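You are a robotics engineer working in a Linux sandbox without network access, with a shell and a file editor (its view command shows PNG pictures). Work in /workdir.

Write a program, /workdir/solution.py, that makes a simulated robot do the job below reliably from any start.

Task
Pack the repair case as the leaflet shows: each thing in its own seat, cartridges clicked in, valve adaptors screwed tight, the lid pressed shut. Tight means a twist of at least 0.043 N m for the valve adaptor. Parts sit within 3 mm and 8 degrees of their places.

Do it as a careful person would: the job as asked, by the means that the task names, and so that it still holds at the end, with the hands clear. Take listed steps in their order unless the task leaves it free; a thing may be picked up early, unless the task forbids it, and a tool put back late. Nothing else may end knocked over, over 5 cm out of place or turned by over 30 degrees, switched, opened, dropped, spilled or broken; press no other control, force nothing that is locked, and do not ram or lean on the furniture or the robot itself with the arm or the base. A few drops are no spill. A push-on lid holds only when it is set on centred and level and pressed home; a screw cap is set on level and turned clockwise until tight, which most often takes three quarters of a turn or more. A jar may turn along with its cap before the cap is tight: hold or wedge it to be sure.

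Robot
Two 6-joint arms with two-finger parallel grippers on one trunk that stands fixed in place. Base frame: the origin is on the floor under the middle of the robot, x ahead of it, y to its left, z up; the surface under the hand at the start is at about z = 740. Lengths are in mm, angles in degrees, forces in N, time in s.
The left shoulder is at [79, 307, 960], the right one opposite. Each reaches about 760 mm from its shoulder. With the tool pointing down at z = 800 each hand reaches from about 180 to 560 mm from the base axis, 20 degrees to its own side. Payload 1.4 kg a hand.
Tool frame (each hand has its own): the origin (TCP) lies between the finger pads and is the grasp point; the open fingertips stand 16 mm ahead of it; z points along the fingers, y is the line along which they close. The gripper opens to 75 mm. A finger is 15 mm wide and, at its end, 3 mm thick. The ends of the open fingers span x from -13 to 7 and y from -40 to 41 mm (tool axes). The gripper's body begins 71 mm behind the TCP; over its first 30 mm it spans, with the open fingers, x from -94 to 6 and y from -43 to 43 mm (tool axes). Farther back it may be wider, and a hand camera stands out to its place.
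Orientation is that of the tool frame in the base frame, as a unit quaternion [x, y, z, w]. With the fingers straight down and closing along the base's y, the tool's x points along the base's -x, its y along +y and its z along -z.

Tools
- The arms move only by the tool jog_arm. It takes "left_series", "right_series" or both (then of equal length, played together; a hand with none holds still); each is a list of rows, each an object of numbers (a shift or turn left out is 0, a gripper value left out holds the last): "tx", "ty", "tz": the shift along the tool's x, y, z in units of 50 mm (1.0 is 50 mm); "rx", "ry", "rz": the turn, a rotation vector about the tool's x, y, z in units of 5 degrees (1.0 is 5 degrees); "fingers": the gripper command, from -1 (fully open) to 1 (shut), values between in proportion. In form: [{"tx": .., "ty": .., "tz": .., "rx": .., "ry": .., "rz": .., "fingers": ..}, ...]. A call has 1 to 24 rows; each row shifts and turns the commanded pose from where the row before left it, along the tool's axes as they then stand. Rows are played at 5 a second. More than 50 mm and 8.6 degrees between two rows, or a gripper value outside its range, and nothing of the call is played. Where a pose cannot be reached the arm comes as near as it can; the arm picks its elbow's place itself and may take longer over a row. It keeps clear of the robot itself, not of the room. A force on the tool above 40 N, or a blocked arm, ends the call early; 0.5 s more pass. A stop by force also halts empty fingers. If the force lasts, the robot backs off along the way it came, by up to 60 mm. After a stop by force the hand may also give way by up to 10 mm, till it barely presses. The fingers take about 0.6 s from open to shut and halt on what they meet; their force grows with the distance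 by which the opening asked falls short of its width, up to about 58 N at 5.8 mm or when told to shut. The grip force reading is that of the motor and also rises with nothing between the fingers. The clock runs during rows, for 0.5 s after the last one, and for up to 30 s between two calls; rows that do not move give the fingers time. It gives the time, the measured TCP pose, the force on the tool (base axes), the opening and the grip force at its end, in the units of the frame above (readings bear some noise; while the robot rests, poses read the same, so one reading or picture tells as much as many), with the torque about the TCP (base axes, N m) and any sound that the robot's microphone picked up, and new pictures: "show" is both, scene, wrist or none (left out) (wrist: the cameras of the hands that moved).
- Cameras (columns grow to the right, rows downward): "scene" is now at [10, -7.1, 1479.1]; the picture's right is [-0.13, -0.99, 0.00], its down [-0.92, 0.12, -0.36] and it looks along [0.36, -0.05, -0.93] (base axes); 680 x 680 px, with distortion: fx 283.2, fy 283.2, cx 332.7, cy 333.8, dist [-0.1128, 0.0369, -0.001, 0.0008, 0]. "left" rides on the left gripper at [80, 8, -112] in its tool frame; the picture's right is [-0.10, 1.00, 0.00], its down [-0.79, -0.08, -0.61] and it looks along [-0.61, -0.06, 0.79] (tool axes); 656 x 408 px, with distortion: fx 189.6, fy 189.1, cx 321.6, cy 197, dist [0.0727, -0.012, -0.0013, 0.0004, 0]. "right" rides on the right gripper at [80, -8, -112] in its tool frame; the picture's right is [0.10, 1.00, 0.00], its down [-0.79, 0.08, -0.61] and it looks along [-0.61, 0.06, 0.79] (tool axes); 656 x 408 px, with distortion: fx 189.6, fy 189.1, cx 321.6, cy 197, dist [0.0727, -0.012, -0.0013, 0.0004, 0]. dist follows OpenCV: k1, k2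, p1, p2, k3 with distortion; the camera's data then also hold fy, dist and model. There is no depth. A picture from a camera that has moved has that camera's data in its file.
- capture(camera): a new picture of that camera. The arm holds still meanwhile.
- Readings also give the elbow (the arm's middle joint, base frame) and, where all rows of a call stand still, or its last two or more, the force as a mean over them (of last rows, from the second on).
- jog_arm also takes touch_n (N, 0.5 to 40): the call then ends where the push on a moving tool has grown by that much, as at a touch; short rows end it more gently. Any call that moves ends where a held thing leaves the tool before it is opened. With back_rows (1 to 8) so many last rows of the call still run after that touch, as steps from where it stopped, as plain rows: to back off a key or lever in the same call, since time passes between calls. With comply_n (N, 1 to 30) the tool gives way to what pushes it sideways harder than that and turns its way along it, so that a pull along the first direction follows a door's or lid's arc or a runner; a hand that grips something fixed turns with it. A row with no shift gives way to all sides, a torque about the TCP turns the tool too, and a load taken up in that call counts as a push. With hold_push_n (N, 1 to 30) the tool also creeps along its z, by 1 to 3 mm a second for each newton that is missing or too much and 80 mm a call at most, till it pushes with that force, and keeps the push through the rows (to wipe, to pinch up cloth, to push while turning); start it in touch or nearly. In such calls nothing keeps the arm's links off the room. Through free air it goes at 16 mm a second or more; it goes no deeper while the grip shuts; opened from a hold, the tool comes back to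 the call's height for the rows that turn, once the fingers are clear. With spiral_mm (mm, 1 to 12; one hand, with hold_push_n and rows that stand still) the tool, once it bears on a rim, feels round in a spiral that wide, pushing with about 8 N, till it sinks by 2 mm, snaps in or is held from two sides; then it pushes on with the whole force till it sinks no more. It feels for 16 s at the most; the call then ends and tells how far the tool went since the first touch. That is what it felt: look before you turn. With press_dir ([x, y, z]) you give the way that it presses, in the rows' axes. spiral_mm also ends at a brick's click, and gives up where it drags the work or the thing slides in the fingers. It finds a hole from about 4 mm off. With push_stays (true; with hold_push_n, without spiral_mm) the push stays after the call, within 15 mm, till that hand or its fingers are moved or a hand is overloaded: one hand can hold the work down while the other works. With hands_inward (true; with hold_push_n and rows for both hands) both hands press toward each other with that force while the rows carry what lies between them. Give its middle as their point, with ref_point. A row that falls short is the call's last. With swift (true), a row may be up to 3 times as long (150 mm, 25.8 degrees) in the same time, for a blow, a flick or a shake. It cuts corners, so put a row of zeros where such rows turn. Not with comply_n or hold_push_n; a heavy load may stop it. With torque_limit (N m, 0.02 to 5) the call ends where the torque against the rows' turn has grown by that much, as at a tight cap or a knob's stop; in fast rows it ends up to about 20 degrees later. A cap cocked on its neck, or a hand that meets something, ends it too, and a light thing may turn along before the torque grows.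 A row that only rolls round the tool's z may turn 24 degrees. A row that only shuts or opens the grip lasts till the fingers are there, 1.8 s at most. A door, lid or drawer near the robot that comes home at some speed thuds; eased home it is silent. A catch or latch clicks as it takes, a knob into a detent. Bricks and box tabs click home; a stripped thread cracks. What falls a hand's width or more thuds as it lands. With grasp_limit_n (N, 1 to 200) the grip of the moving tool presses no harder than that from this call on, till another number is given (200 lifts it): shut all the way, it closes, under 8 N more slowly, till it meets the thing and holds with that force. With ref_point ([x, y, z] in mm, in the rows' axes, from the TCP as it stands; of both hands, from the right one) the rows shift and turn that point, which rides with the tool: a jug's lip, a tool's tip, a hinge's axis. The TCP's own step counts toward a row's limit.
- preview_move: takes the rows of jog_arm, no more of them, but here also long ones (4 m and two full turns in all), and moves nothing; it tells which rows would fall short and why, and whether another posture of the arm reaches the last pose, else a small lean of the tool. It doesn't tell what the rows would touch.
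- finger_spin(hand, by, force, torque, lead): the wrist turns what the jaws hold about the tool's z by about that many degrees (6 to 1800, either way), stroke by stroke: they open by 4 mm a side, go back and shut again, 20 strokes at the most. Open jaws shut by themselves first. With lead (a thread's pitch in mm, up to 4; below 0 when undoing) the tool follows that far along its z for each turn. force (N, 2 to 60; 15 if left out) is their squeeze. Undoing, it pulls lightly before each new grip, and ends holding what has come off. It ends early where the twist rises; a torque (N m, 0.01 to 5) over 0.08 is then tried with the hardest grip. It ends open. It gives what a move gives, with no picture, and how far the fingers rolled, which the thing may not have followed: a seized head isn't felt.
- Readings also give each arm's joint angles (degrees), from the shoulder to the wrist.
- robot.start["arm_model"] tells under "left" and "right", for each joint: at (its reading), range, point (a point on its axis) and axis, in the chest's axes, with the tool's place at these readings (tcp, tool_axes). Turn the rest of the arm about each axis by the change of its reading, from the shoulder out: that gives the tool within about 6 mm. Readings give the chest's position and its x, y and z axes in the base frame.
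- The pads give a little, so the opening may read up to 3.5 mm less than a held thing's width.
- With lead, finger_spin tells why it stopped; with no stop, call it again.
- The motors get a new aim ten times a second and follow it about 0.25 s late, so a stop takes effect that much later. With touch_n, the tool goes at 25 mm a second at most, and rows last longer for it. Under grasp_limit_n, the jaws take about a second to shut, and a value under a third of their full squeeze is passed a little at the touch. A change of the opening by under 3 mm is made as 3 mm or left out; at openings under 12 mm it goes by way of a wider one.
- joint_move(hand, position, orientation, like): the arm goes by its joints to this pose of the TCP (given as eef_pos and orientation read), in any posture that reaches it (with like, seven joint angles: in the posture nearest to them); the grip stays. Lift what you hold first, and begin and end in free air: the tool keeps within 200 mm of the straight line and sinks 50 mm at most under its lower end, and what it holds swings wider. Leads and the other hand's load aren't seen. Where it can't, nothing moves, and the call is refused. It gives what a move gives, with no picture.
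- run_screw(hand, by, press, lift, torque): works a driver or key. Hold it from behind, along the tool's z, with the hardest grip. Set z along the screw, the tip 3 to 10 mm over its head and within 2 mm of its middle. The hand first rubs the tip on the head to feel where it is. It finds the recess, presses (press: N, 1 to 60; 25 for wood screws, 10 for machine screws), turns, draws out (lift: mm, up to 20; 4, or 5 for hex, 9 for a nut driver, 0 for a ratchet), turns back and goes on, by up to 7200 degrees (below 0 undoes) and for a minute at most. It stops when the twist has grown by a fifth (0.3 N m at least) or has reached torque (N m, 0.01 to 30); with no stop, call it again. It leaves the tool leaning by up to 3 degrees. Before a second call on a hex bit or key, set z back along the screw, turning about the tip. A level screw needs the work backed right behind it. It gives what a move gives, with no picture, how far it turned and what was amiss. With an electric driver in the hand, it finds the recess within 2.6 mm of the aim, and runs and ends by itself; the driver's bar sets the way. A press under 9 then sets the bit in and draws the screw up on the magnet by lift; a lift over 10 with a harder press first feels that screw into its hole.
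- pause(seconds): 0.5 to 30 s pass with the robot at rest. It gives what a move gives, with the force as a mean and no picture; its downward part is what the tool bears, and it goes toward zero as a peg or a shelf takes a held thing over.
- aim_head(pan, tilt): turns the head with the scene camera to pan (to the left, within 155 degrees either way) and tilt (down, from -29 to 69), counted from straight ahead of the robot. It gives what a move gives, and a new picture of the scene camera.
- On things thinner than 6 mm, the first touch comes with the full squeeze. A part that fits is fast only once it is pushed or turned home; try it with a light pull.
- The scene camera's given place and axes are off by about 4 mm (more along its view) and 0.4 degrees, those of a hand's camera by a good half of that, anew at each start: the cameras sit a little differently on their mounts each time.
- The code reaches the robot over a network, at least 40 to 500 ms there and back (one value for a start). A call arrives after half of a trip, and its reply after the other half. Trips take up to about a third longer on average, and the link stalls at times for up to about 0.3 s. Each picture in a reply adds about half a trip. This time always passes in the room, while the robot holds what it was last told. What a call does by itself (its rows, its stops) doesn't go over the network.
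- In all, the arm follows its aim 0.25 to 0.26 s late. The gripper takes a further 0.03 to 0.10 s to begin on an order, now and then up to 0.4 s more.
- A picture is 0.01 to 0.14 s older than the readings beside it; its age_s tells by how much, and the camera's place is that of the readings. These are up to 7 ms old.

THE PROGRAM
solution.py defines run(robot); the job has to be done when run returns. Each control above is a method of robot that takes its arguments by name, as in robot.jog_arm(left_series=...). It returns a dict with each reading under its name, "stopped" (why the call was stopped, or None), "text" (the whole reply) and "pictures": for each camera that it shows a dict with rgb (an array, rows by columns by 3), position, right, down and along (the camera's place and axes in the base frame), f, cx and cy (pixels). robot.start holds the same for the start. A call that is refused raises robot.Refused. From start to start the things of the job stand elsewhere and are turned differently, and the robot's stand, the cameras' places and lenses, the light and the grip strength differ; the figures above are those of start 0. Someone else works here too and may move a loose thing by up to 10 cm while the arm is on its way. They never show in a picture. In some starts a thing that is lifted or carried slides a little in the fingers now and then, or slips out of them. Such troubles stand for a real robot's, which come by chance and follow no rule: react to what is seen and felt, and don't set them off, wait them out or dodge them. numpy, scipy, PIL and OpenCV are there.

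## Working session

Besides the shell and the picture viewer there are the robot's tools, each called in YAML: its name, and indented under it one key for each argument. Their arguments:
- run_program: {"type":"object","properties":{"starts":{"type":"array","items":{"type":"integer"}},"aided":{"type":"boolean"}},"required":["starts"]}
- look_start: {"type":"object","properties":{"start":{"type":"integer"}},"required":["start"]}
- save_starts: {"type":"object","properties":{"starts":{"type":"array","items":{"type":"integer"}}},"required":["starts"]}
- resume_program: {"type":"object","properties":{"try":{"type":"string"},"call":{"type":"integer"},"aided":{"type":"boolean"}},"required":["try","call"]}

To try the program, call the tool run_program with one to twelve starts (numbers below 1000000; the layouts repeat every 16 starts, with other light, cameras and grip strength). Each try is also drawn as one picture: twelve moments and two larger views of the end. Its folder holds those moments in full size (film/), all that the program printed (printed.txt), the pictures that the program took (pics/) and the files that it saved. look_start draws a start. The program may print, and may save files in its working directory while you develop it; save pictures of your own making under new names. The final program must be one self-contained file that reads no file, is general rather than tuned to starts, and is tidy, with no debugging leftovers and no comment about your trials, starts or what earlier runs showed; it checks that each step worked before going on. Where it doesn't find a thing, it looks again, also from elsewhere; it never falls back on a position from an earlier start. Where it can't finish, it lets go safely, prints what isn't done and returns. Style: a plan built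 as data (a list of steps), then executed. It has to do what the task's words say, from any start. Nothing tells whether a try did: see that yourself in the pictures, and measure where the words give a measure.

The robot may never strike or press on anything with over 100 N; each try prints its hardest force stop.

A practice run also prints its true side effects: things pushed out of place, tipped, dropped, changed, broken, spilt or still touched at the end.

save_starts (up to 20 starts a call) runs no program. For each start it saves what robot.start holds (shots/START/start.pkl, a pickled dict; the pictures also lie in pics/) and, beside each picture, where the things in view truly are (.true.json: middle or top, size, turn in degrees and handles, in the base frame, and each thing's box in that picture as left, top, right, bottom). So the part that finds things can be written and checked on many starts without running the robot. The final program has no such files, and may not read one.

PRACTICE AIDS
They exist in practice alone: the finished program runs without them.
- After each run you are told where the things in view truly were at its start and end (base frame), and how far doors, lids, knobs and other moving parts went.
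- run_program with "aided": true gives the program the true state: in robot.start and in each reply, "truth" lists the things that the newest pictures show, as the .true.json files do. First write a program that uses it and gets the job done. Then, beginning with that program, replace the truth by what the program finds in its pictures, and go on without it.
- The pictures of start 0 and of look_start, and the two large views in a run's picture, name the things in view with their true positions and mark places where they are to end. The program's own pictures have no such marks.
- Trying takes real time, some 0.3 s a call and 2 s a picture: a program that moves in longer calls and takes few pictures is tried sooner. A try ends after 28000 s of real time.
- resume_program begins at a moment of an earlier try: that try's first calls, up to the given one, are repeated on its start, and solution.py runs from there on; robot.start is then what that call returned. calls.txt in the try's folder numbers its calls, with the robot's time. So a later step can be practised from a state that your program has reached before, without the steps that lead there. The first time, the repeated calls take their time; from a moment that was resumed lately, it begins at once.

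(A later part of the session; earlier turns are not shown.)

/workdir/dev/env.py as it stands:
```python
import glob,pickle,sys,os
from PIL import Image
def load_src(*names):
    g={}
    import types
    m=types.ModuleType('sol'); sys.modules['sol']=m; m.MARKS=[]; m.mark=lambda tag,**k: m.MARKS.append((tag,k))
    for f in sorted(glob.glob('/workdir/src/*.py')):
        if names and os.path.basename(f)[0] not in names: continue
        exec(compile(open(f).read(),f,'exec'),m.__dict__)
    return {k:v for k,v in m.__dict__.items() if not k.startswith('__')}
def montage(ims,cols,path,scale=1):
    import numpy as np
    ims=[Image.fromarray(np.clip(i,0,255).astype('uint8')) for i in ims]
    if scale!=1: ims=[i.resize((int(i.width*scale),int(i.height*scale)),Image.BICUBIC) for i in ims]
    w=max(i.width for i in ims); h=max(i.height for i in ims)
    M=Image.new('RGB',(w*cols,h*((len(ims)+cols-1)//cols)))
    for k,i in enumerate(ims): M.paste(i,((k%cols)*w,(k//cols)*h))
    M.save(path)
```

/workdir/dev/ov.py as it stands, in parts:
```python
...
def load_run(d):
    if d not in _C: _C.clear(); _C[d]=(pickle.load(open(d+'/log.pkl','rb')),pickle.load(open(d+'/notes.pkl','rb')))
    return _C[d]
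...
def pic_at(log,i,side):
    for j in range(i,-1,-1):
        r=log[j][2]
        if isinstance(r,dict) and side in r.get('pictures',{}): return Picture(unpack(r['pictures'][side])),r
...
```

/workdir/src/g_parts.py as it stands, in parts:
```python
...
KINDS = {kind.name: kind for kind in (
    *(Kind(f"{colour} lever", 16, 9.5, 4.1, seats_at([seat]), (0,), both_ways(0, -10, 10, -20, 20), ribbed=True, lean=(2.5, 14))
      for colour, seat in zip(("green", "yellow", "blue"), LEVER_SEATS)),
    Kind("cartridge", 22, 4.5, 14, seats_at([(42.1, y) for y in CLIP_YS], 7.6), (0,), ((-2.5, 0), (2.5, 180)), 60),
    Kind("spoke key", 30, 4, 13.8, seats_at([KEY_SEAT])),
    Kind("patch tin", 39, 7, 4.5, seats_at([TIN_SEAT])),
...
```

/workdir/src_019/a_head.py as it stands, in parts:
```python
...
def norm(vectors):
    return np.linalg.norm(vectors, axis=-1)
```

View /workdir/v/ov.png

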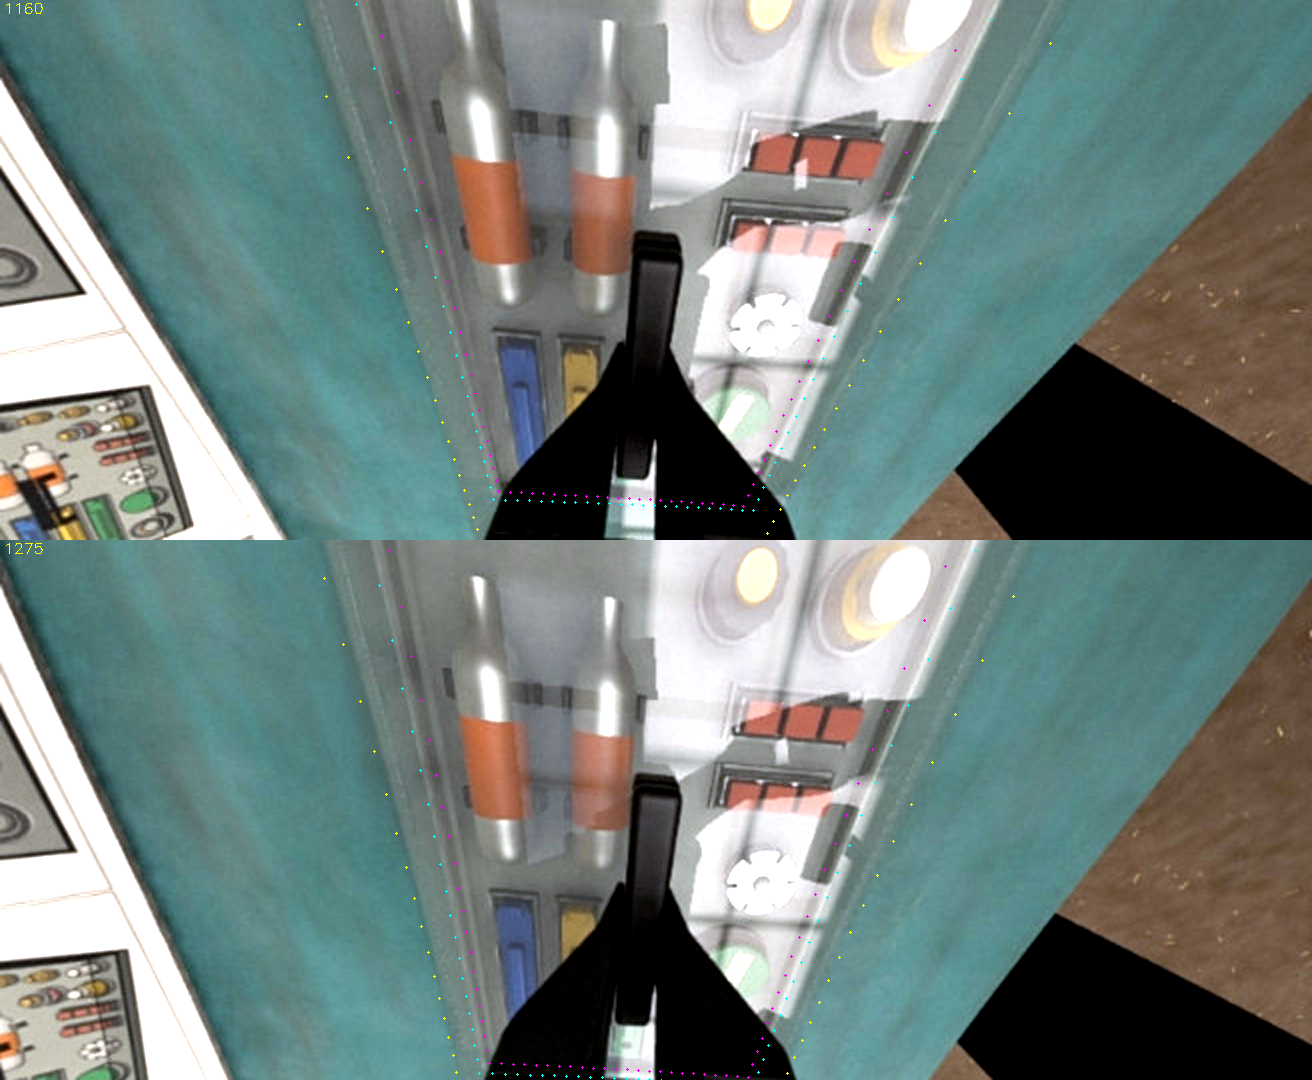

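```bash
cd /workdir/dev; cat > rw.py <<'E'
from ov import *
# usage: rw.py run side ids... [zN]  raw pictures
log,notes=load_run(sys.argv[1]); side=sys.argv[2]; out=[]
for i in [int(x) for x in sys.argv[3:] if x.isdigit()]:
    P,r=pic_at(log,i,side); im=(255*(np.clip(P.rgb,0,255)/255)**0.75).astype(np.uint8).copy(); cv2.putText(im,str(i),(3,16),0,0.6,(255,255,0),1); out.append(im)
montage(out,2,'/workdir/v/ov.png')
E
python3 rw.py ../runs/024_start14 right 774 784 787 799 836 872
```

```text
(no output)
```

View /workdir/v/ov.png

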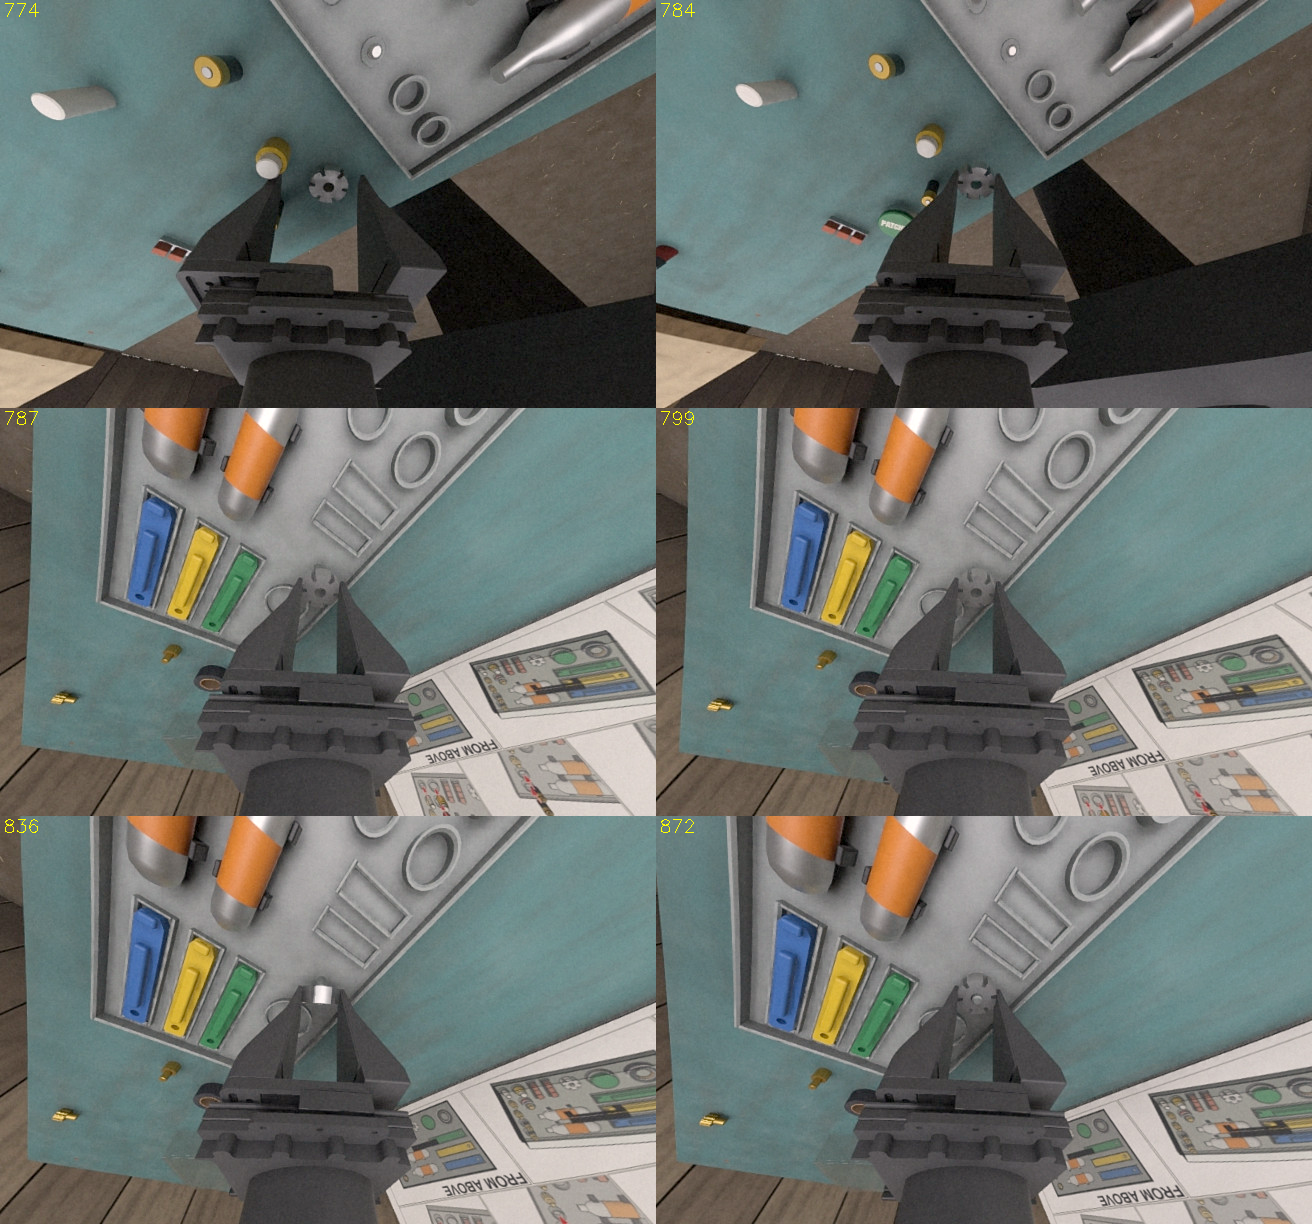

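```bash
cd /workdir/dev; cat > gh.py <<'E'
from ov import *
import glob
R={}
for d in sys.argv[1:]:
    log,notes=load_run(d); kind=None; tips=None
    for t,i,k in notes:
        if t=='plan': kind=k['kind']; S=[]
        if t=='touch': rise=k['rise']
        if t=='shut': tips=k['tips']
        if t=='sunk': S.append(np.mean(k['gaps']))
        if t=='packed': R.setdefault('lever' if 'lever' in kind else kind,[]).append(f"{tips:.1f}:"+'/'.join(f'{g+KINDS[kind].rim:.1f}' for g in S[-4:])+f"({k['score']:.2f})")
for k,v in R.items(): print(k,KINDS[k if k!='lever' else 'green lever'].tips,' '.join(v))
E
python3 gh.py ../runs/021_start{5,11} ../runs/024_start{0,7,9,14} 2>&1 | cut -c1-900
```

```text
lever 9.5 7.8:-0.2(0.58) 6.6:-0.7(0.65) 6.7:-0.9(0.53) 6.6:-0.2(0.59) 6.8:0.7(0.74) 7.4:0.5(0.59) 7.1:-0.7(0.43) 6.8:-0.3(0.65) 6.8:-0.4(0.62) 7.0:-2.4(0.61) 6.7:-2.1(0.68) 6.6:-1.6(0.50) 7.0:-2.1(0.56) 6.7:3.0/3.1/3.0/-1.8(0.63) 7.2:-2.0(0.49) 6.8:-0.4(0.55) 6.0:-0.2(0.61) 7.3:-2.1(0.51)
cartridge 4.5 3.5:0.8(0.61) 3.5:-0.5(0.65) 3.5:-1.0(0.73) 4.4:0.1(0.75)
spoke key 4 4.5:0.1(0.36) 4.1:-1.1(0.60) 3.4:-0.4(0.63) 3.5:-2.7(0.50) 3.4:-2.4(0.62) 4.8:-0.8(0.61)
patch tin 7 7.6:-1.8(0.66) 7.6:-0.8(0.66) 5.8:-1.2(0.58) 7.8:-2.4(0.73) 6.8:-2.9(0.62) 6.3:-1.3(0.67)
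rim tape 5 3.9:-1.4(0.86) 5.1:-3.1(0.86) 4.7:-1.0(0.81) 4.8:-2.9(0.84) 3.6:-0.9(0.81) 3.8:-1.2(0.84)
brake pad 6.5 5.8:3.0/3.1/1.6(0.64) 5.7:2.8/3.1/5.9/0.7(0.64) 7.8:2.8/6.3/3.8/1.1(0.56) 5.8:6.0/3.4/6.9/1.0(0.78) 5.2:0.1(0.61) 7.1:-1.3(0.62) 6.9:-2.3(0.60) 6.7:2.5/2.6/0.8(0.55) 6.0:-1.0(0.62) 7.4:2.2/-1.8(0.59) 7.2:-1.3(0.61) 5.8:3.0/-1.3(0.61)
valve adaptor 3.5 3.0:0.2(0.62) 2.5:0.1(0.48) 3.8:0.0(0.60) 2.4:0.6(0.48)
lamp cell 12 12.1:-0.2(0.55) 11.2:-1.7(0.73) 10.9:-1.2(0.57) 10.6:-1.6(0.75) 11.4:-0.6(0.60) 12.0:-0.8(0.60) 11.1:-2.3(0.59) 12.3:0.5(0.64) 10.2:-1.8(0.76) 11.8:-2.2(0.63) 7.1:0.4(0.72) 10.2:-2.4(0.69)
inflator head 10.5 11.0:-2.4(0.76) 9.3:-1.0(0.86) 9.6:-0.9(0.83) 10.2:-2.6(0.70) 9.6:-1.7(0.94) 8.9:-2.2(0.91)
chalk 12 12.5:-3.2(0.80) 12.8:11.1/10.2/8.2/-0.8(0.15) 12.1:-0.4(0.86) 12.0:-1.7(0.85) 12.5:-2.4(0.89)
glue pot 10 10.8:-1.9(0.77) 8.9:-1.0(0.80) 10.8:-0.9(0.81) 9.8:-3.1(0.76) 10.1:-0.5(0.82)
lid 35.5 35.9:5.2(0.92)
```

```bash
cd /workdir/dev; cat > gh2.py <<'E'
from ov import *
A=[]
for d in sys.argv[1:]:
    log,notes=load_run(d); L=[]
    for t,i,k in notes:
        if t=='held': H=k
        if t=='sunk': S=(H,k)
        if t=='packed' and k['score']>.4:
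            H,s=S; K=KINDS[H['kind']]
            if K.name in('cartridge','lid') or 'lever' in K.name or 'pad' in K.name or 'adap' in K.name: continue
            seat=min((H['case']@x for x in K.seats),key=lambda p:norm((p-H['found'])[:2,3]))
            off=(H['found']-seat)[:3,3]; ray=H['found'][:3,3]-H['camera'][:3,3]; u=ray[:2]/norm(ray[:2])
            A.append((off[2],off[:2]@u,off[:2]@[u[1],-u[0]],norm(ray[:2])/-ray[2])); L.append(f"{K.name[-4:]}{H['side'][0]} {off[2]:.1f},{off[:2]@u:.1f}")
    print(d[-11:],' '.join(L))
A=np.array(A); np.set_printoptions(precision=2); print(len(A),A.mean(0),A.std(0),np.polyfit(A[:,0],A[:,1],1),np.corrcoef(A[:,0],A[:,1])[0,1])
E
python3 gh2.py ../runs/021_start{5,11} ../runs/024_start{0,7,9,14} 2>&1 | cut -c1-900
```

```text
/021_start5  tinl -1.8,-0.2 tapel -1.4,-0.1 celll -0.2,-0.1 celll -1.7,0.1 headl -2.4,-0.0 halkl -3.2,0.4  potr -1.9,0.1
021_start11  keyr -1.1,0.0  tinl -0.8,0.3 tapel -3.1,2.4 cellr -1.2,0.2 cellr -1.6,-0.2 headr -1.0,-0.2  potr -1.0,-0.4
/024_start0  keyr -0.4,-0.3  tinr -1.2,-0.8 taper -1.0,0.0 cellr -0.6,-0.3 cellr -0.8,0.2 headr -0.9,-0.5 halkr -0.4,-0.7  potr -0.9,-0.3
/024_start7  keyl -2.7,0.7  tinl -2.4,-0.4 tapel -2.9,-0.1 celll -2.3,0.3 celll 0.5,-0.5 headl -2.6,0.3
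/024_start9  keyr -2.4,0.4  tinr -2.9,-0.2 tapel -0.9,0.3 cellr -1.8,-0.1 cellr -2.2,0.3 headr -1.7,-0.2 halkr -1.7,-0.3  potr -3.1,0.4
024_start14  keyr -0.8,0.0  tinr -1.3,-0.1 taper -1.2,0.3 cellr 0.4,0.6 celll -2.4,0.6 headl -2.2,0.1 halkl -2.4,-0.8  potr -0.5,0.2
44 [-1.55  0.03  0.12  0.56] [0.93 0.5  0.55 0.12] [-0.19 -0.27] -0.35807005435154354
```

```bash
cd /workdir/dev; python3 ov.py ../runs/024_start14 418 431 435 452 487 505 raw; python3 show.py ../runs/024_start9 "yellow" | sed 's/change=[^|]*lean/lean/g; s/held[0-9]* [^|]*| //g' | cut -c1-1800
```

```text
begin137 kind=lay in yellow lever | plan137 kind=yellow lever cost=10.7 side=left tilt=.0 | thing142 0.87 [-6.9 2.8 -3.2 -.0 .0 .5] | touch145 rise=3.0 elbow=104 lean=.5 | thing146 0.83 [-.4 -.5 1.0 -.0 .0 .0] | shut147 opening=15.1 off=-2.2 .5 tips=-.1 | plan155 kind=yellow lever cost=1.8 side=right direct tilt=.0 | thing161 0.87 [3.4 1.3 1.9 -.0 .0 -.1] | touch164 rise=-.0 elbow=86 lean=.1 finely | thing165 0.87 [-.8 -.9 2.0 -.0 .0 .2] | shut175 opening=6.8 off=1.8 .1 tips=6.7 | load178 0.80 [-.1 -.1 .1 -.0 .0 .2] | over180 gap=13.6 lean=.7 | over183 gap=14.1 lean=.7 | shoved185 depth=1.1 went=4.9 3.6 -.6 past=2.9 1.8 corner=-1.0 -1.0 | sunk187 elbow=67 lean=.9 gaps=-1.7 -.4 off=-3.0 -2.4 3.0 .0 -.7 -.1 | over189 gap=18.9 lean=13.1 rough | over191 gap=10.0 lean=.6 | shoved197 depth=1.1 went=5.1 3.6 -.5 past=3.1 2.6 corner=-1.0 -1.0 | sunk199 elbow=67 lean=1.4 gaps=-2.3 .0 off=-3.2 -2.6 3.0 .1 -1.3 .9 | over201 gap=16.4 lean=12.7 rough | over204 gap=9.4 lean=.6 | shoved207 depth=1.8 went=3.3 4.5 -.7 past=-.2 4.9 corner=-1.0 -1.0 | sunk209 elbow=69 lean=.5 gaps=-1.2 -.7 off=-.2 -6.5 3.1 -.3 -.3 .8 | over211 gap=14.8 lean=12.3 rough | over214 gap=10.0 lean=.4 | shoved221 depth=1.5 went=4.3 2.8 -.3 past=2.9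 .7 corner=-1.0 -1.0 | sunk223 elbow=66 lean=1.0 gaps=-1.9 -.3 off=-2.9 -2.4 3.0 -.1 -.9 -.3 | over225 gap=15.3 lean=12.8 rough | over227 gap=10.2 lean=.7 | shoved231 depth=1.8 went=3.6 3.0 -.5 past=.9 1.1 corner=-1.0 -1.0 | sunk233 elbow=67 lean=.3 gaps=-6.0 -5.8 off=-1.2 -.9 -1.8 -.2 -.0 .2 | packed236 score=.6 off=-.1 .1 -.1 | 
```

View /workdir/v/ov.png

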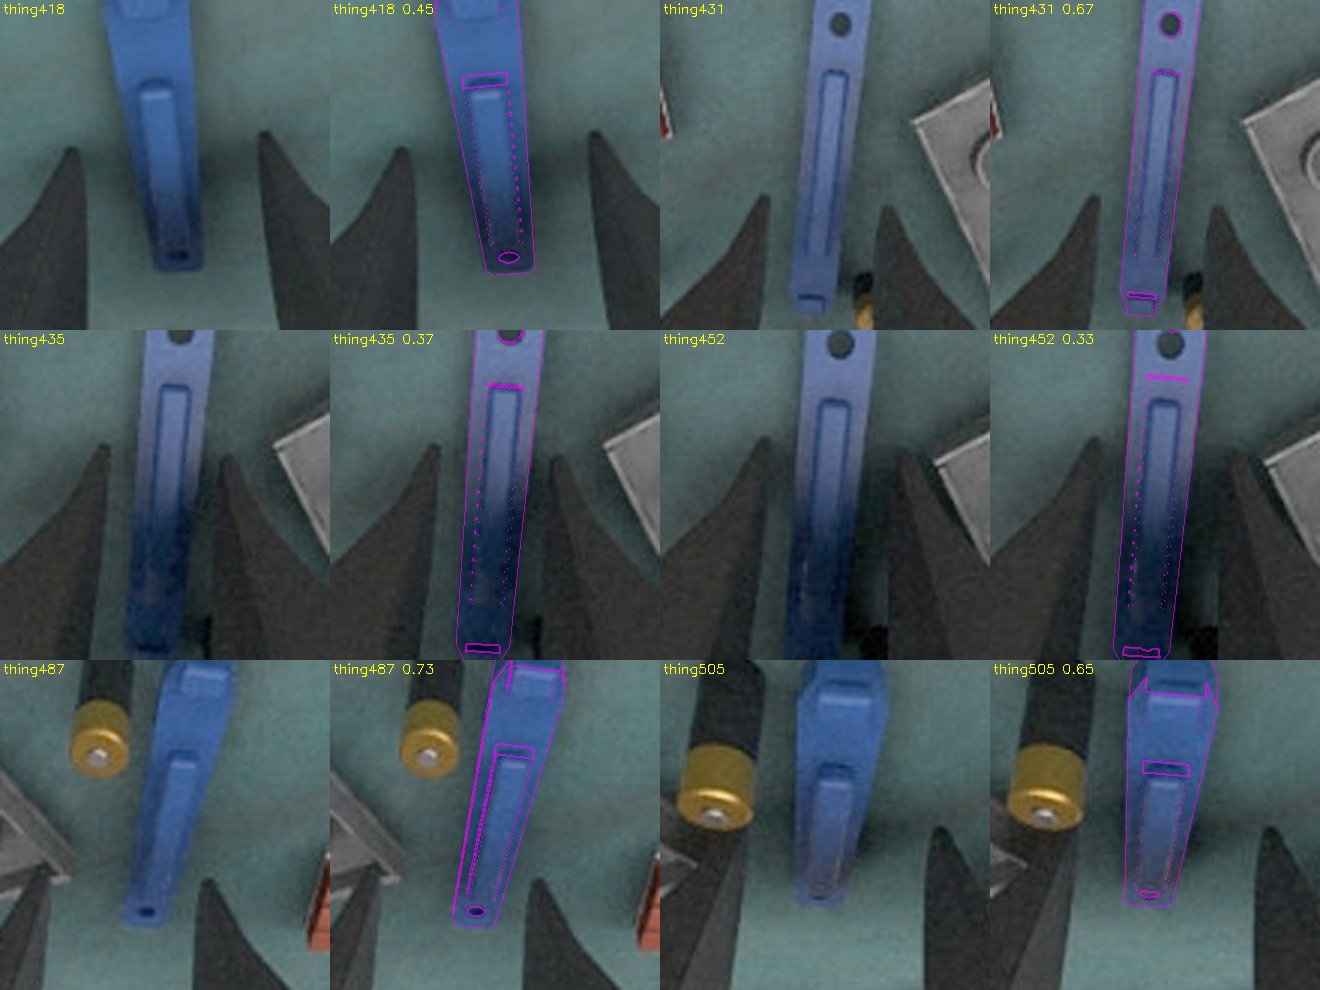

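```bash
cd /workdir/dev; cat ../src/e_match.py; python3 show.py ../runs/024_start14 "press on" | sed 's/held[0-9]* [^|]*| //g; s/over\([0-9]*\) \([^ ]*\) change=[^|]*lean/over\1 \2 lean/g' | tr '|' '\n' | grep -E "case[0-9]|trouble|plan|sunk|follow" | cut -c1-90 | tail -42 | paste -sd'|' | cut -c1-2600
```

```text
# ---------------------------------------------------------------- matching drawings to pictures

TONES = np.array([[0.33, 0.34, 0.33], [0.6, -0.6, 0], [0.3, 0.3, -0.6]], np.float32)


def band(rgb, weight, blur):
    """The detail of an image at one scale, as brightness and two colour differences, with shade taken out."""
    fine, wide = (smoothed(rgb, weight, sigma) @ TONES.T for sigma in (blur, 2.5 * blur + 2))
    return (fine - wide) / (np.maximum(wide[..., :1], 0) + 14)


@dataclass
class Match:
    view: np.ndarray
    score: float = 0.0
    count: int = 0
    information: np.ndarray = field(default_factory=lambda: np.zeros((6, 6)))


def compare(picture, paint, view, blur):
    """The drawn and the real detail round a thing, or None where too little of it shows."""
    drawing = paint(picture, view, int(8 + 4 * blur))
    if drawing is None or min(drawing.cover.shape) < 8:
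        return None
    weight = (~picture.hidden[drawing.window]).astype(np.float32)
    want = band(cv2.GaussianBlur(drawing.colour, (0, 0), 0.8), weight, blur)
    glare = np.asarray(drawing.glare)[..., None]
    real = band(np.where(glare, drawing.colour, picture.rgb[drawing.window]), weight, blur)
    usable = (grown(1 - weight, 1 + int(blur)) == 0) & (grown(drawing.cover, 1 + int(blur)) > 0)
    return (drawing, want, real, usable) if usable.sum() > 25 else None


def slide(picture, paint, view, blur, reach):
    """Turn the line of sight by up to `reach` pixels, to where the drawing fits the picture best."""
    found = compare(picture, paint, view, blur)
    if found is None:
        return view
    drawing, want, _, usable = found
    visible = (~picture.hidden).astype(np.float32)
    whole = band(picture.rgb, visible, blur) * visible[..., None]
    rows, columns = drawing.window
    area = cv2.copyMakeBorder(whole, *[reach] * 4, cv2.BORDER_CONSTANT)
    area = area[rows.start:rows.stop + 2 * reach, columns.start:columns.stop + 2 * reach]
    overlap = cv2.matchTemplate(area, want * usable[..., None], cv2.TM_CCORR)
    energy = cv2.matchTemplate((area ** 2).sum(2), usable.astype(np.float32), cv2.TM_CCORR)
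    best = np.array(cv2.minMaxLoc(overlap / np.sqrt(energy + 0.3 * (want[usable] ** 2).sum()))[3]) - reach
    middle = np.argwhere(usable).mean(0)[::-1] + [columns.start, rows.start]
    before, after = (ray / norm(ray) for ray in picture.rays([middle, middle + best]))
    return pose(turn=cv2.Rodrigues(np.cross(before, after))[0]) @ view


def match(picture, paint, view, spread, blurs, anchor=None):
    """Move a thing's pose in the camera's frame till its drawing lies on the picture.

    `spread` holds how far it may stray from `anchor` in each of its own six freedoms.
    """
    anchor = view if anchor is None else anchor
    prior = np.diag(1 / np.asarray(spread, float) ** 2)
    nudges = [from_six(0.01 * unit) for unit in np.eye(6)]
    result = Match(view)
    for blur in blurs:
        found = compare(picture, paint, view, blur)
        if found is None:
            return Match(view)
        drawing, want, real, usable = found
        slope = np.stack(np.gradient(want, axis=(1, 0)), -1)
        strength = np.sqrt((slope ** 2).sum((2, 3)))
        depth = np.where(drawing.depth > 0, drawing.depth, grown(drawing.depth, 4))
        chosen = np.argwhere(usable & (depth > 0) & (strength > 0.12 * np.percentile(strength[usable], 95)))
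        if len(chosen) < 20:
            return Match(view)
        stride = 1 + len(chosen) // 9000
        rows, columns = chosen[::stride].T
        corner = np.array([drawing.window[1].start, drawing.window[0].start])
        points = carry(inverse(view), picture.rays(np.stack([columns, rows], 1) + corner) * depth[rows, columns, None])
        here = picture.pixels(carry(view, points))
        motion = np.stack([picture.pixels(carry(view @ nudge, points)) - here for nudge in nudges], -1) / 0.01
        jacobian = slope[rows, columns] @ motion
        wanted = want[rows, columns]
        weight = np.ones((len(rows), 1))
        for _ in range(8):
            got = sample(real, picture.pixels(carry(view, points)) - corner)
            gain = math.sqrt((weight * got ** 2).sum() / (weight * wanted ** 2).sum() + 1e-9)
            error = got / gain - wanted
            size = (error ** 2).sum(1, keepdims=True)
            noise = np.median(size) + 1e-5
            weight = 1 / (1 + size / (4 * noise))
            weighted = (jacobian * weight[..., None]).reshape(-1, 6) * stride / (noise * (6 + 8 * blur ** 2))
            information = weighted.T @ jacobian.reshape(-1, 6)
            pull = weighted.T @ error.ravel() + prior @ to_six(inverse(anchor) @ view)
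            view = view @ from_six(-np.linalg.solve(information + prior, pull))
        score = (got * wanted).sum() / math.sqrt((got ** 2).sum() * (wanted ** 2).sum() + 1e-9)
        result = Match(view, float(score), len(chosen), information)
    return result


def measured(picture, mesh, guess, spread, blurs, axes=None, reach=0, backdrop=None):
    """The pose of a mesh that is near a guess, and how well it fits. `spread` counts along `axes`, from its middle."""
    corners = mesh.corners()
    middle = pose(carry(guess, (corners.min(0) + corners.max(0)) / 2), axes)
    paint = painter(mesh.moved(inverse(middle) @ guess), backdrop)
    anchor = picture.view_of(middle)
    found = match(picture, paint, slide(picture, paint, anchor, blurs[0], reach) if reach else anchor, spread, blurs, anchor)
    return picture.camera @ found.view @ inverse(middle) @ guess, found.score


def creases(picture):
    """Where the picture changes from row to row, whatever the colours on either side."""
    detail = band(picture.rgb, np.ones(picture.hidden.shape, np.float32), 0.7)
    strength = cv2.GaussianBlur(norm(np.gradient(detail, axis=0)), (5, 1), 1.2)
    strength = strength / (strength + 0.03)
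    return strength - cv2.GaussianBlur(strength, (1, 11), 0, sigmaY=2)


class Imprint:
    """How a held thing looked to the hand's camera, to tell later whether it has shifted in the fingers."""

    def __init__(self, picture, mesh):
        drawing = draw(picture, mesh.moved(inverse(picture.camera)), fine=1)
        area = np.zeros_like(picture.hidden)
        area[drawing.window] = grown(drawing.cover, 2) > 0
        area[:8], area[-8:] = False, False
        self.rows, self.columns = np.nonzero(area & ~picture.hidden)
        self.values = creases(picture)[self.rows, self.columns]

    def likeness(self, picture):
        """How well it fits a picture when it is shifted by -7 to 7 rows."""
        values = creases(picture)[self.rows + np.arange(-7, 8)[:, None], self.columns]
        return values @ self.values / (norm(values) * norm(self.values) + 1e-9)

    def fits(self, picture, leeway):
        likeness = self.likeness(picture)
        return likeness[7 - leeway:8 + leeway].max() > max(0.1, likeness.max() - 0.12)


 follow1664 score=.5 change=22 -3.5 -.0 .0 -.0 .3 | plan1664 kind=lid cost=8.6 side=right direct tilt=.0 | sunk1690 elbow=97 lean=2.8 gaps=3.6 8.4 off=3.4 -8.7 14.4 -1.1 -.3 -.3 | sunk1703 elbow=96 lean=2.3 gaps=3.6 8.6 off=2.0 -11.0 14.5 -.9 -.5 -.1 | sunk1717 elbow=96 lean=2.5 gaps=1.8 9.0 off=1.3 -11.4 13.8 -1.0 -.9 .3 | sunk1731 elbow=97 lean=3.1 gaps=2.0 11.3 off=10.9 -12.3 15.0 -1.5 -1.0 .3 | sunk1745 elbow=99 lean=1.5 gaps=-3.0 6.8 off=6.1 -5.9 10.3 -1.1 1.3 .8 | sunk1773 elbow=99 lean=3.4 gaps=2.6 21 off=8.7 -10.8 20 -2.3 -2.4 -.5 | trouble1805 why=the lid cannot be brought over its seat | follow1815 score=.4 change=None | plan1815 kind=lid cost=14.3 side=right tilt=30 | plan1835 kind=lid cost=1.5 side=right direct tilt=.0 | case1860 0.69 [1.4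 -.0 -.4 -1.3 .4 -.2] | case1871 0.67 [1.6 -.5 -1.6 -.3 -.6 .0] | sunk1871 elbow=102 lean=2.0 gaps=2.8 13.9 off=1.6 -11.4 16.7 -1.7 -1.3 -.5 | case1875 0.68 [-7.0 -.1 -1.5 1.6 .2 .2] | case1877 0.67 [-5.0 -.5 .1 1.5 .0 -.1] | case1879 0.66 [-3.0 -.5 .0 1.2 .1 -.1] | case1881 0.63 [-2.6 .3 -.5 1.7 .2 .1] | case1883 0.55 [-4.6 .3 .1 .0 .2 .0] | case1887 0.49 [-6.8 .1 .3 -1.2 -.3 -.0] | case1889 0.58 [-7.0 .0 -.2 1.7 .5 -.0] | trouble1890 why=the lid cannot be brought over its seat | follow1901 score=.3 change=None | plan1901 kind=lid cost=8.5 side=right direct tilt=.0 | case1917 0.51 [-4.7 -.8 .9 1.6 -.1 .3] | case1919 0.55 [-2.1 -1.2 -.9 3.3 .3 -.3] | case1921 0.54 [-3.5 .9 -1.2 .8 .1 .1] | case1923 0.48 [-3.1 -.5 -.6 .9 -.1 -.1] | case1925 0.47 [-1.9 -.1 -.2 .3 .3 -.1] | case1934 0.38 [1.9 .6 .8 -2.4 1.3 -.6] | trouble1934 why=the case is not where it was | follow1945 score=.4 change=None | plan1945 kind=lid cost=14.4 side=right tilt=30 | plan1965 kind=lid cost=1.7 side=right direct tilt=.0 | case1985 0.25 [.1 -.4 -.8 2.5 -1.3 1.5] | trouble1985 why=the case is not where it was | follow1995 score=.4 change=None | plan1995 kind=lid cost=8.6 side=right direct tilt=.0 | case2013 0.39 [-5.6 -.4 2.2 2.2 1.6 .9] | trouble2013 why=the case is not where it was | follow2023 score=.4 change=None 
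```

```bash
cd /workdir/dev; python3 rw.py ../runs/024_start14 right 1560 1703 1773 1875 1934 2013; ls ../runs/024_start14/film | tail -3
```

```text
09_3722s.png
10_4338s.png
11_4603s.png
```

View /workdir/v/ov.png

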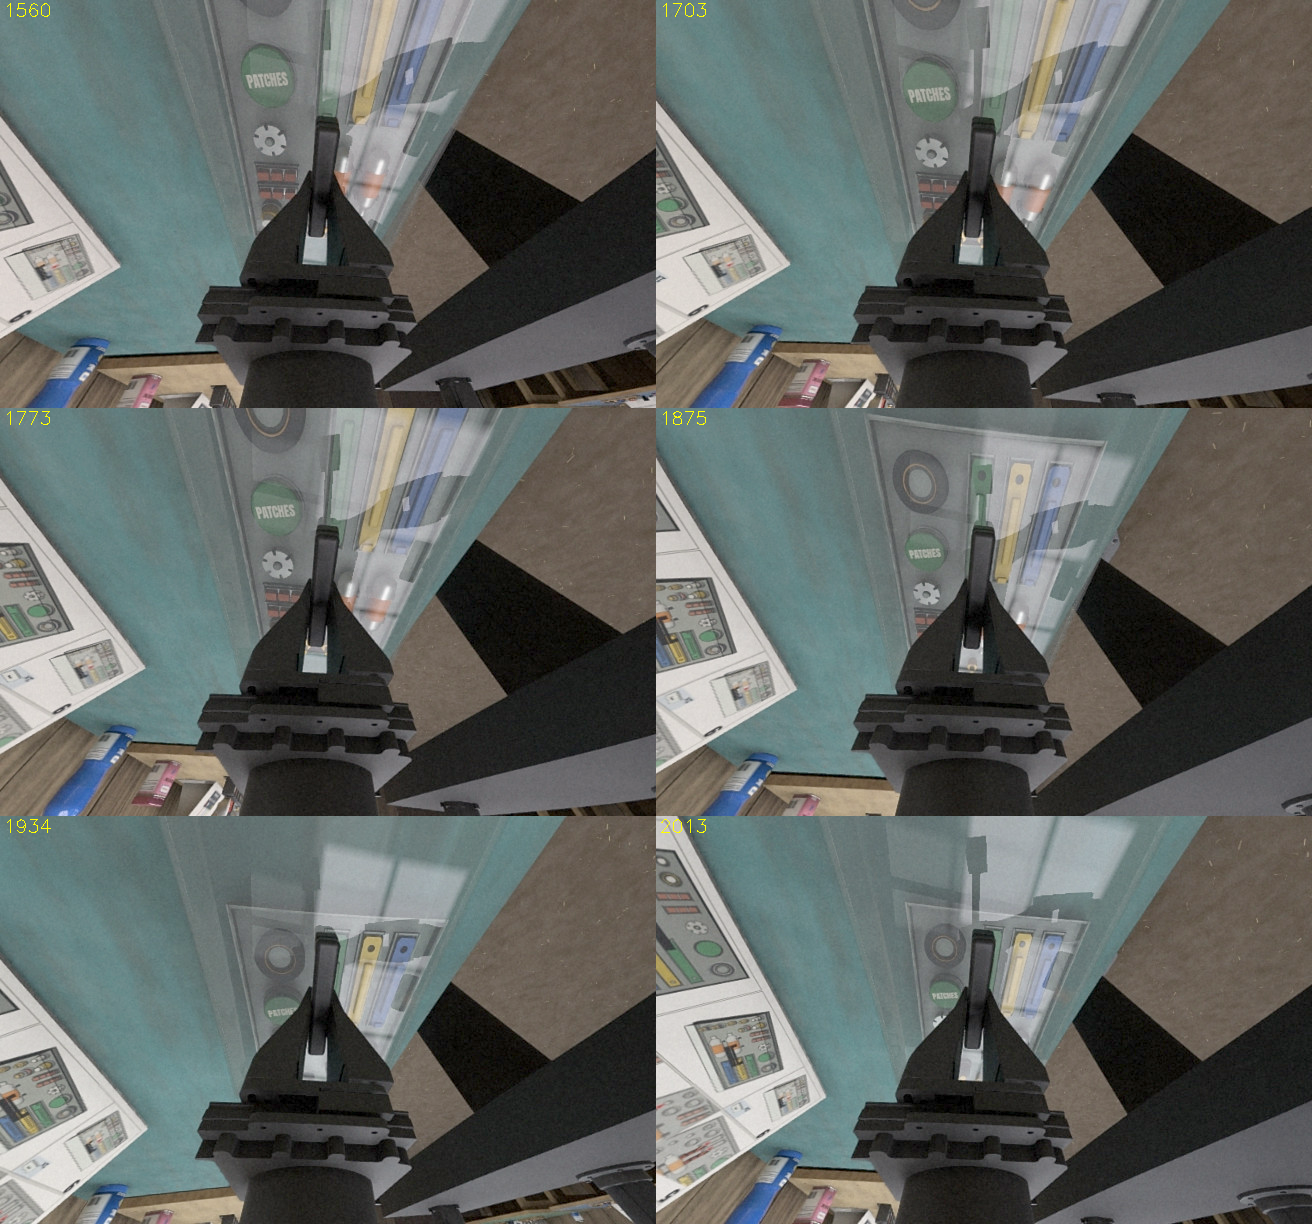

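```bash
cd /workdir; cat src/d_cam.py | sed -n 60,149p; grep -n "def find_case" -A32 src/g_search.py
```

```text
    def without(self, meshes, border=2):
        """The same picture with meshes of the base frame blanked out."""
        other = object.__new__(Picture)
        vars(other).update(vars(self), hidden=self.hidden.copy())
        for mesh in meshes:
            drawing = draw(self, mesh.moved(inverse(self.camera)), fine=1)
            if drawing is not None:
                other.hidden[drawing.window] |= grown(drawing.cover, border) > 0
        return other


def disc(radius):
    return cv2.getStructuringElement(cv2.MORPH_ELLIPSE, (2 * radius + 1,) * 2)


def grown(image, radius):
    return cv2.dilate(image, disc(radius))


def sample(image, pixels):
    """The image's values at a list or a grid of pixels."""
    grid = np.asarray(pixels, np.float32)
    values = cv2.remap(image, grid if grid.ndim == 3 else grid[None], None, cv2.INTER_LINEAR, borderMode=cv2.BORDER_REPLICATE)
    return values if grid.ndim == 3 else values[0]


def smoothed(image, weight, sigma):
    """The image blurred, with the pixels of zero weight left out."""
    total = cv2.GaussianBlur(weight, (0, 0), sigma)[..., None]
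    return cv2.GaussianBlur(image * weight[..., None], (0, 0), sigma) / (total + 1e-6)


@dataclass
class Drawing:
    window: tuple
    colour: np.ndarray
    cover: np.ndarray
    depth: np.ndarray
    glare: np.ndarray = False


def draw(picture, mesh, margin=12, fine=3):
    """Paint a mesh that is given in the camera's frame, far faces first."""
    centres = mesh.quads.mean(1)
    corners = picture.pixels(mesh.quads)
    size = np.array([picture.width, picture.height])
    seen = ((centres * mesh.normals).sum(1) < 0) & (mesh.quads[..., 2].min(1) > 10)
    seen &= (corners.max(1) > 0).all(1) & (corners.min(1) < size).all(1) & (np.abs(corners).max((1, 2)) < 3000)
    faces = np.flatnonzero(seen)
    if len(faces) == 0:
        return None
    faces = faces[np.argsort(-norm(centres[faces]))]
    low = np.clip(corners[faces].min((0, 1)) - margin, 0, size).astype(int)
    high = np.clip(corners[faces].max((0, 1)) + margin, 0, size).astype(int)
    width, height = high - low
    order = np.zeros((height * fine, width * fine), np.uint16)
    for rank, quad in enumerate(np.rint(((corners[faces] - low + 0.5) * fine - 0.5) * 16).astype(np.int32), 1):
        cv2.fillConvexPoly(order, quad, rank, cv2.LINE_8, 4)
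    light = 0.62 + 0.38 * np.clip(mesh.normals[faces] @ picture.camera[2, :3], -0.5, 1)
    palette = np.zeros((len(faces) + 1, 4), np.float32)
    palette[1:, :3], palette[1:, 3] = mesh.colours[faces] * light[:, None], 1
    painted = cv2.resize(palette[order], (width, height), interpolation=cv2.INTER_AREA)
    nearest = cv2.dilate(order, np.ones((3 * fine, 3 * fine), np.uint8))[fine // 2::fine, fine // 2::fine]
    depth = np.concatenate([[0], centres[faces, 2]]).astype(np.float32)[nearest]
    return Drawing((slice(low[1], high[1]), slice(low[0], high[0])), painted[..., :3], painted[..., 3], depth)


def painter(mesh, backdrop=None, flat=False):
    """A function that paints the mesh, as bright as the real thing, on a backdrop or on the blurred ground round it."""
    def paint(picture, view, margin):
        drawing = draw(picture, mesh.moved(view), margin)
        if drawing is None:
            return None
        real, visible = picture.rgb[drawing.window], ~picture.hidden[drawing.window]
        around = ((grown(drawing.cover, 2) == 0) & visible).astype(np.float32)
        ground = smoothed(real, around + 1e-3, 4)
        if backdrop is not None:
            ground *= backdrop[drawing.window] / (smoothed(backdrop[drawing.window], around + 1e-3, 4) + 1)
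        solid = (drawing.cover > 0.9) & visible
        if solid.any() and flat:
            drawing.colour = drawing.cover[..., None] * np.median(real[solid], 0)
        elif solid.any():
            drawing.colour *= np.clip(np.median(real[solid].sum(1) / drawing.colour[solid].sum(1)), 0.45, 1.5)
        drawing.colour = drawing.colour + (1 - drawing.cover[..., None]) * ground
        drawing.glare = solid & (real.min(2) > np.maximum(1.5 * drawing.colour.min(2) + 25, 1.15 * ground.min(2)))
        return drawing
    return paint


42:def find_case(picture):
43-    """The pose of the case: of the grey oblongs with bench round them, the one that its drawing fits best."""
44-    colours, shown = from_above(picture, picture.rgb, BENCH_Z + FLOOR)
45-    hue = (colours[..., 1:].mean(2) - colours[..., 0]) / (colours.mean(2) + 10)
46-    grey = np.where(shown, np.clip(1 - np.abs(hue) / 0.13, -1, 1) * np.clip(colours.mean(2) / 90, 0, 1), 0).astype(np.float32)
47-    grey[shown & (colours.min(2) > 170)] = -0.3
48-    around = np.mgrid[:1, -184:185:COARSE, -184:185:COARSE][::-1, 0].transpose(1, 2, 0)
49-    candidates = []
50-    for yaw in range(0, 180, 4):
51-        outside = (np.abs(carry(turn_z(-yaw), around)[..., :2]) - CASE_HALF).max(2)
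52-        fit = cv2.filter2D(grey, -1, ((outside < 0) - 2.0 * (outside > 4) * (outside < 24)).astype(np.float32))
53-        _, best, _, place = cv2.minMaxLoc(fit)
54-        candidates.append((best, yaw, MAP_CORNER + np.multiply(place, COARSE)))
55-    _, yaw, place = max(candidates, key=lambda candidate: candidate[0])
56-    found = max((match(picture, paint_case, picture.view_of(shift(*place, BENCH_Z) @ turn_z(yaw + flip)),
57-                       [15, 15, 0.1, 0.05, 0.05, 6], (2.5, 1.6, 1.0, 0.7)) for flip in (0, 180)), key=lambda each: each.score)
58-    return picture.camera @ found.view if found.score > 0.5 else None
59-
60-
61-def filled(picture, mesh):
62-    """The share of a mesh's drawing where the picture does not have the bench's hue."""
63-    drawing = draw(picture, mesh.moved(inverse(picture.camera)))
64-    if drawing is None:
65-        return 0.5
66-    red, green, _ = np.moveaxis(picture.rgb[drawing.window], -1, 0)
67-    cover = drawing.cover * ~picture.hidden[drawing.window]
68-    return 1 - ((cover * np.clip((green - red) / (green + 10) / 0.23, 0, 1)).sum() + 2) / (cover.sum() + 4)
69-
70-
71-def looks_of(kind):
72-    """The ways a kind may look: steel shines or not, and the tin's label points anywhere."""
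73-    if kind.name == "patch tin":
74-        label = box((-17, 17), (-5, 5), (17, 19), (205, 210, 195))
```

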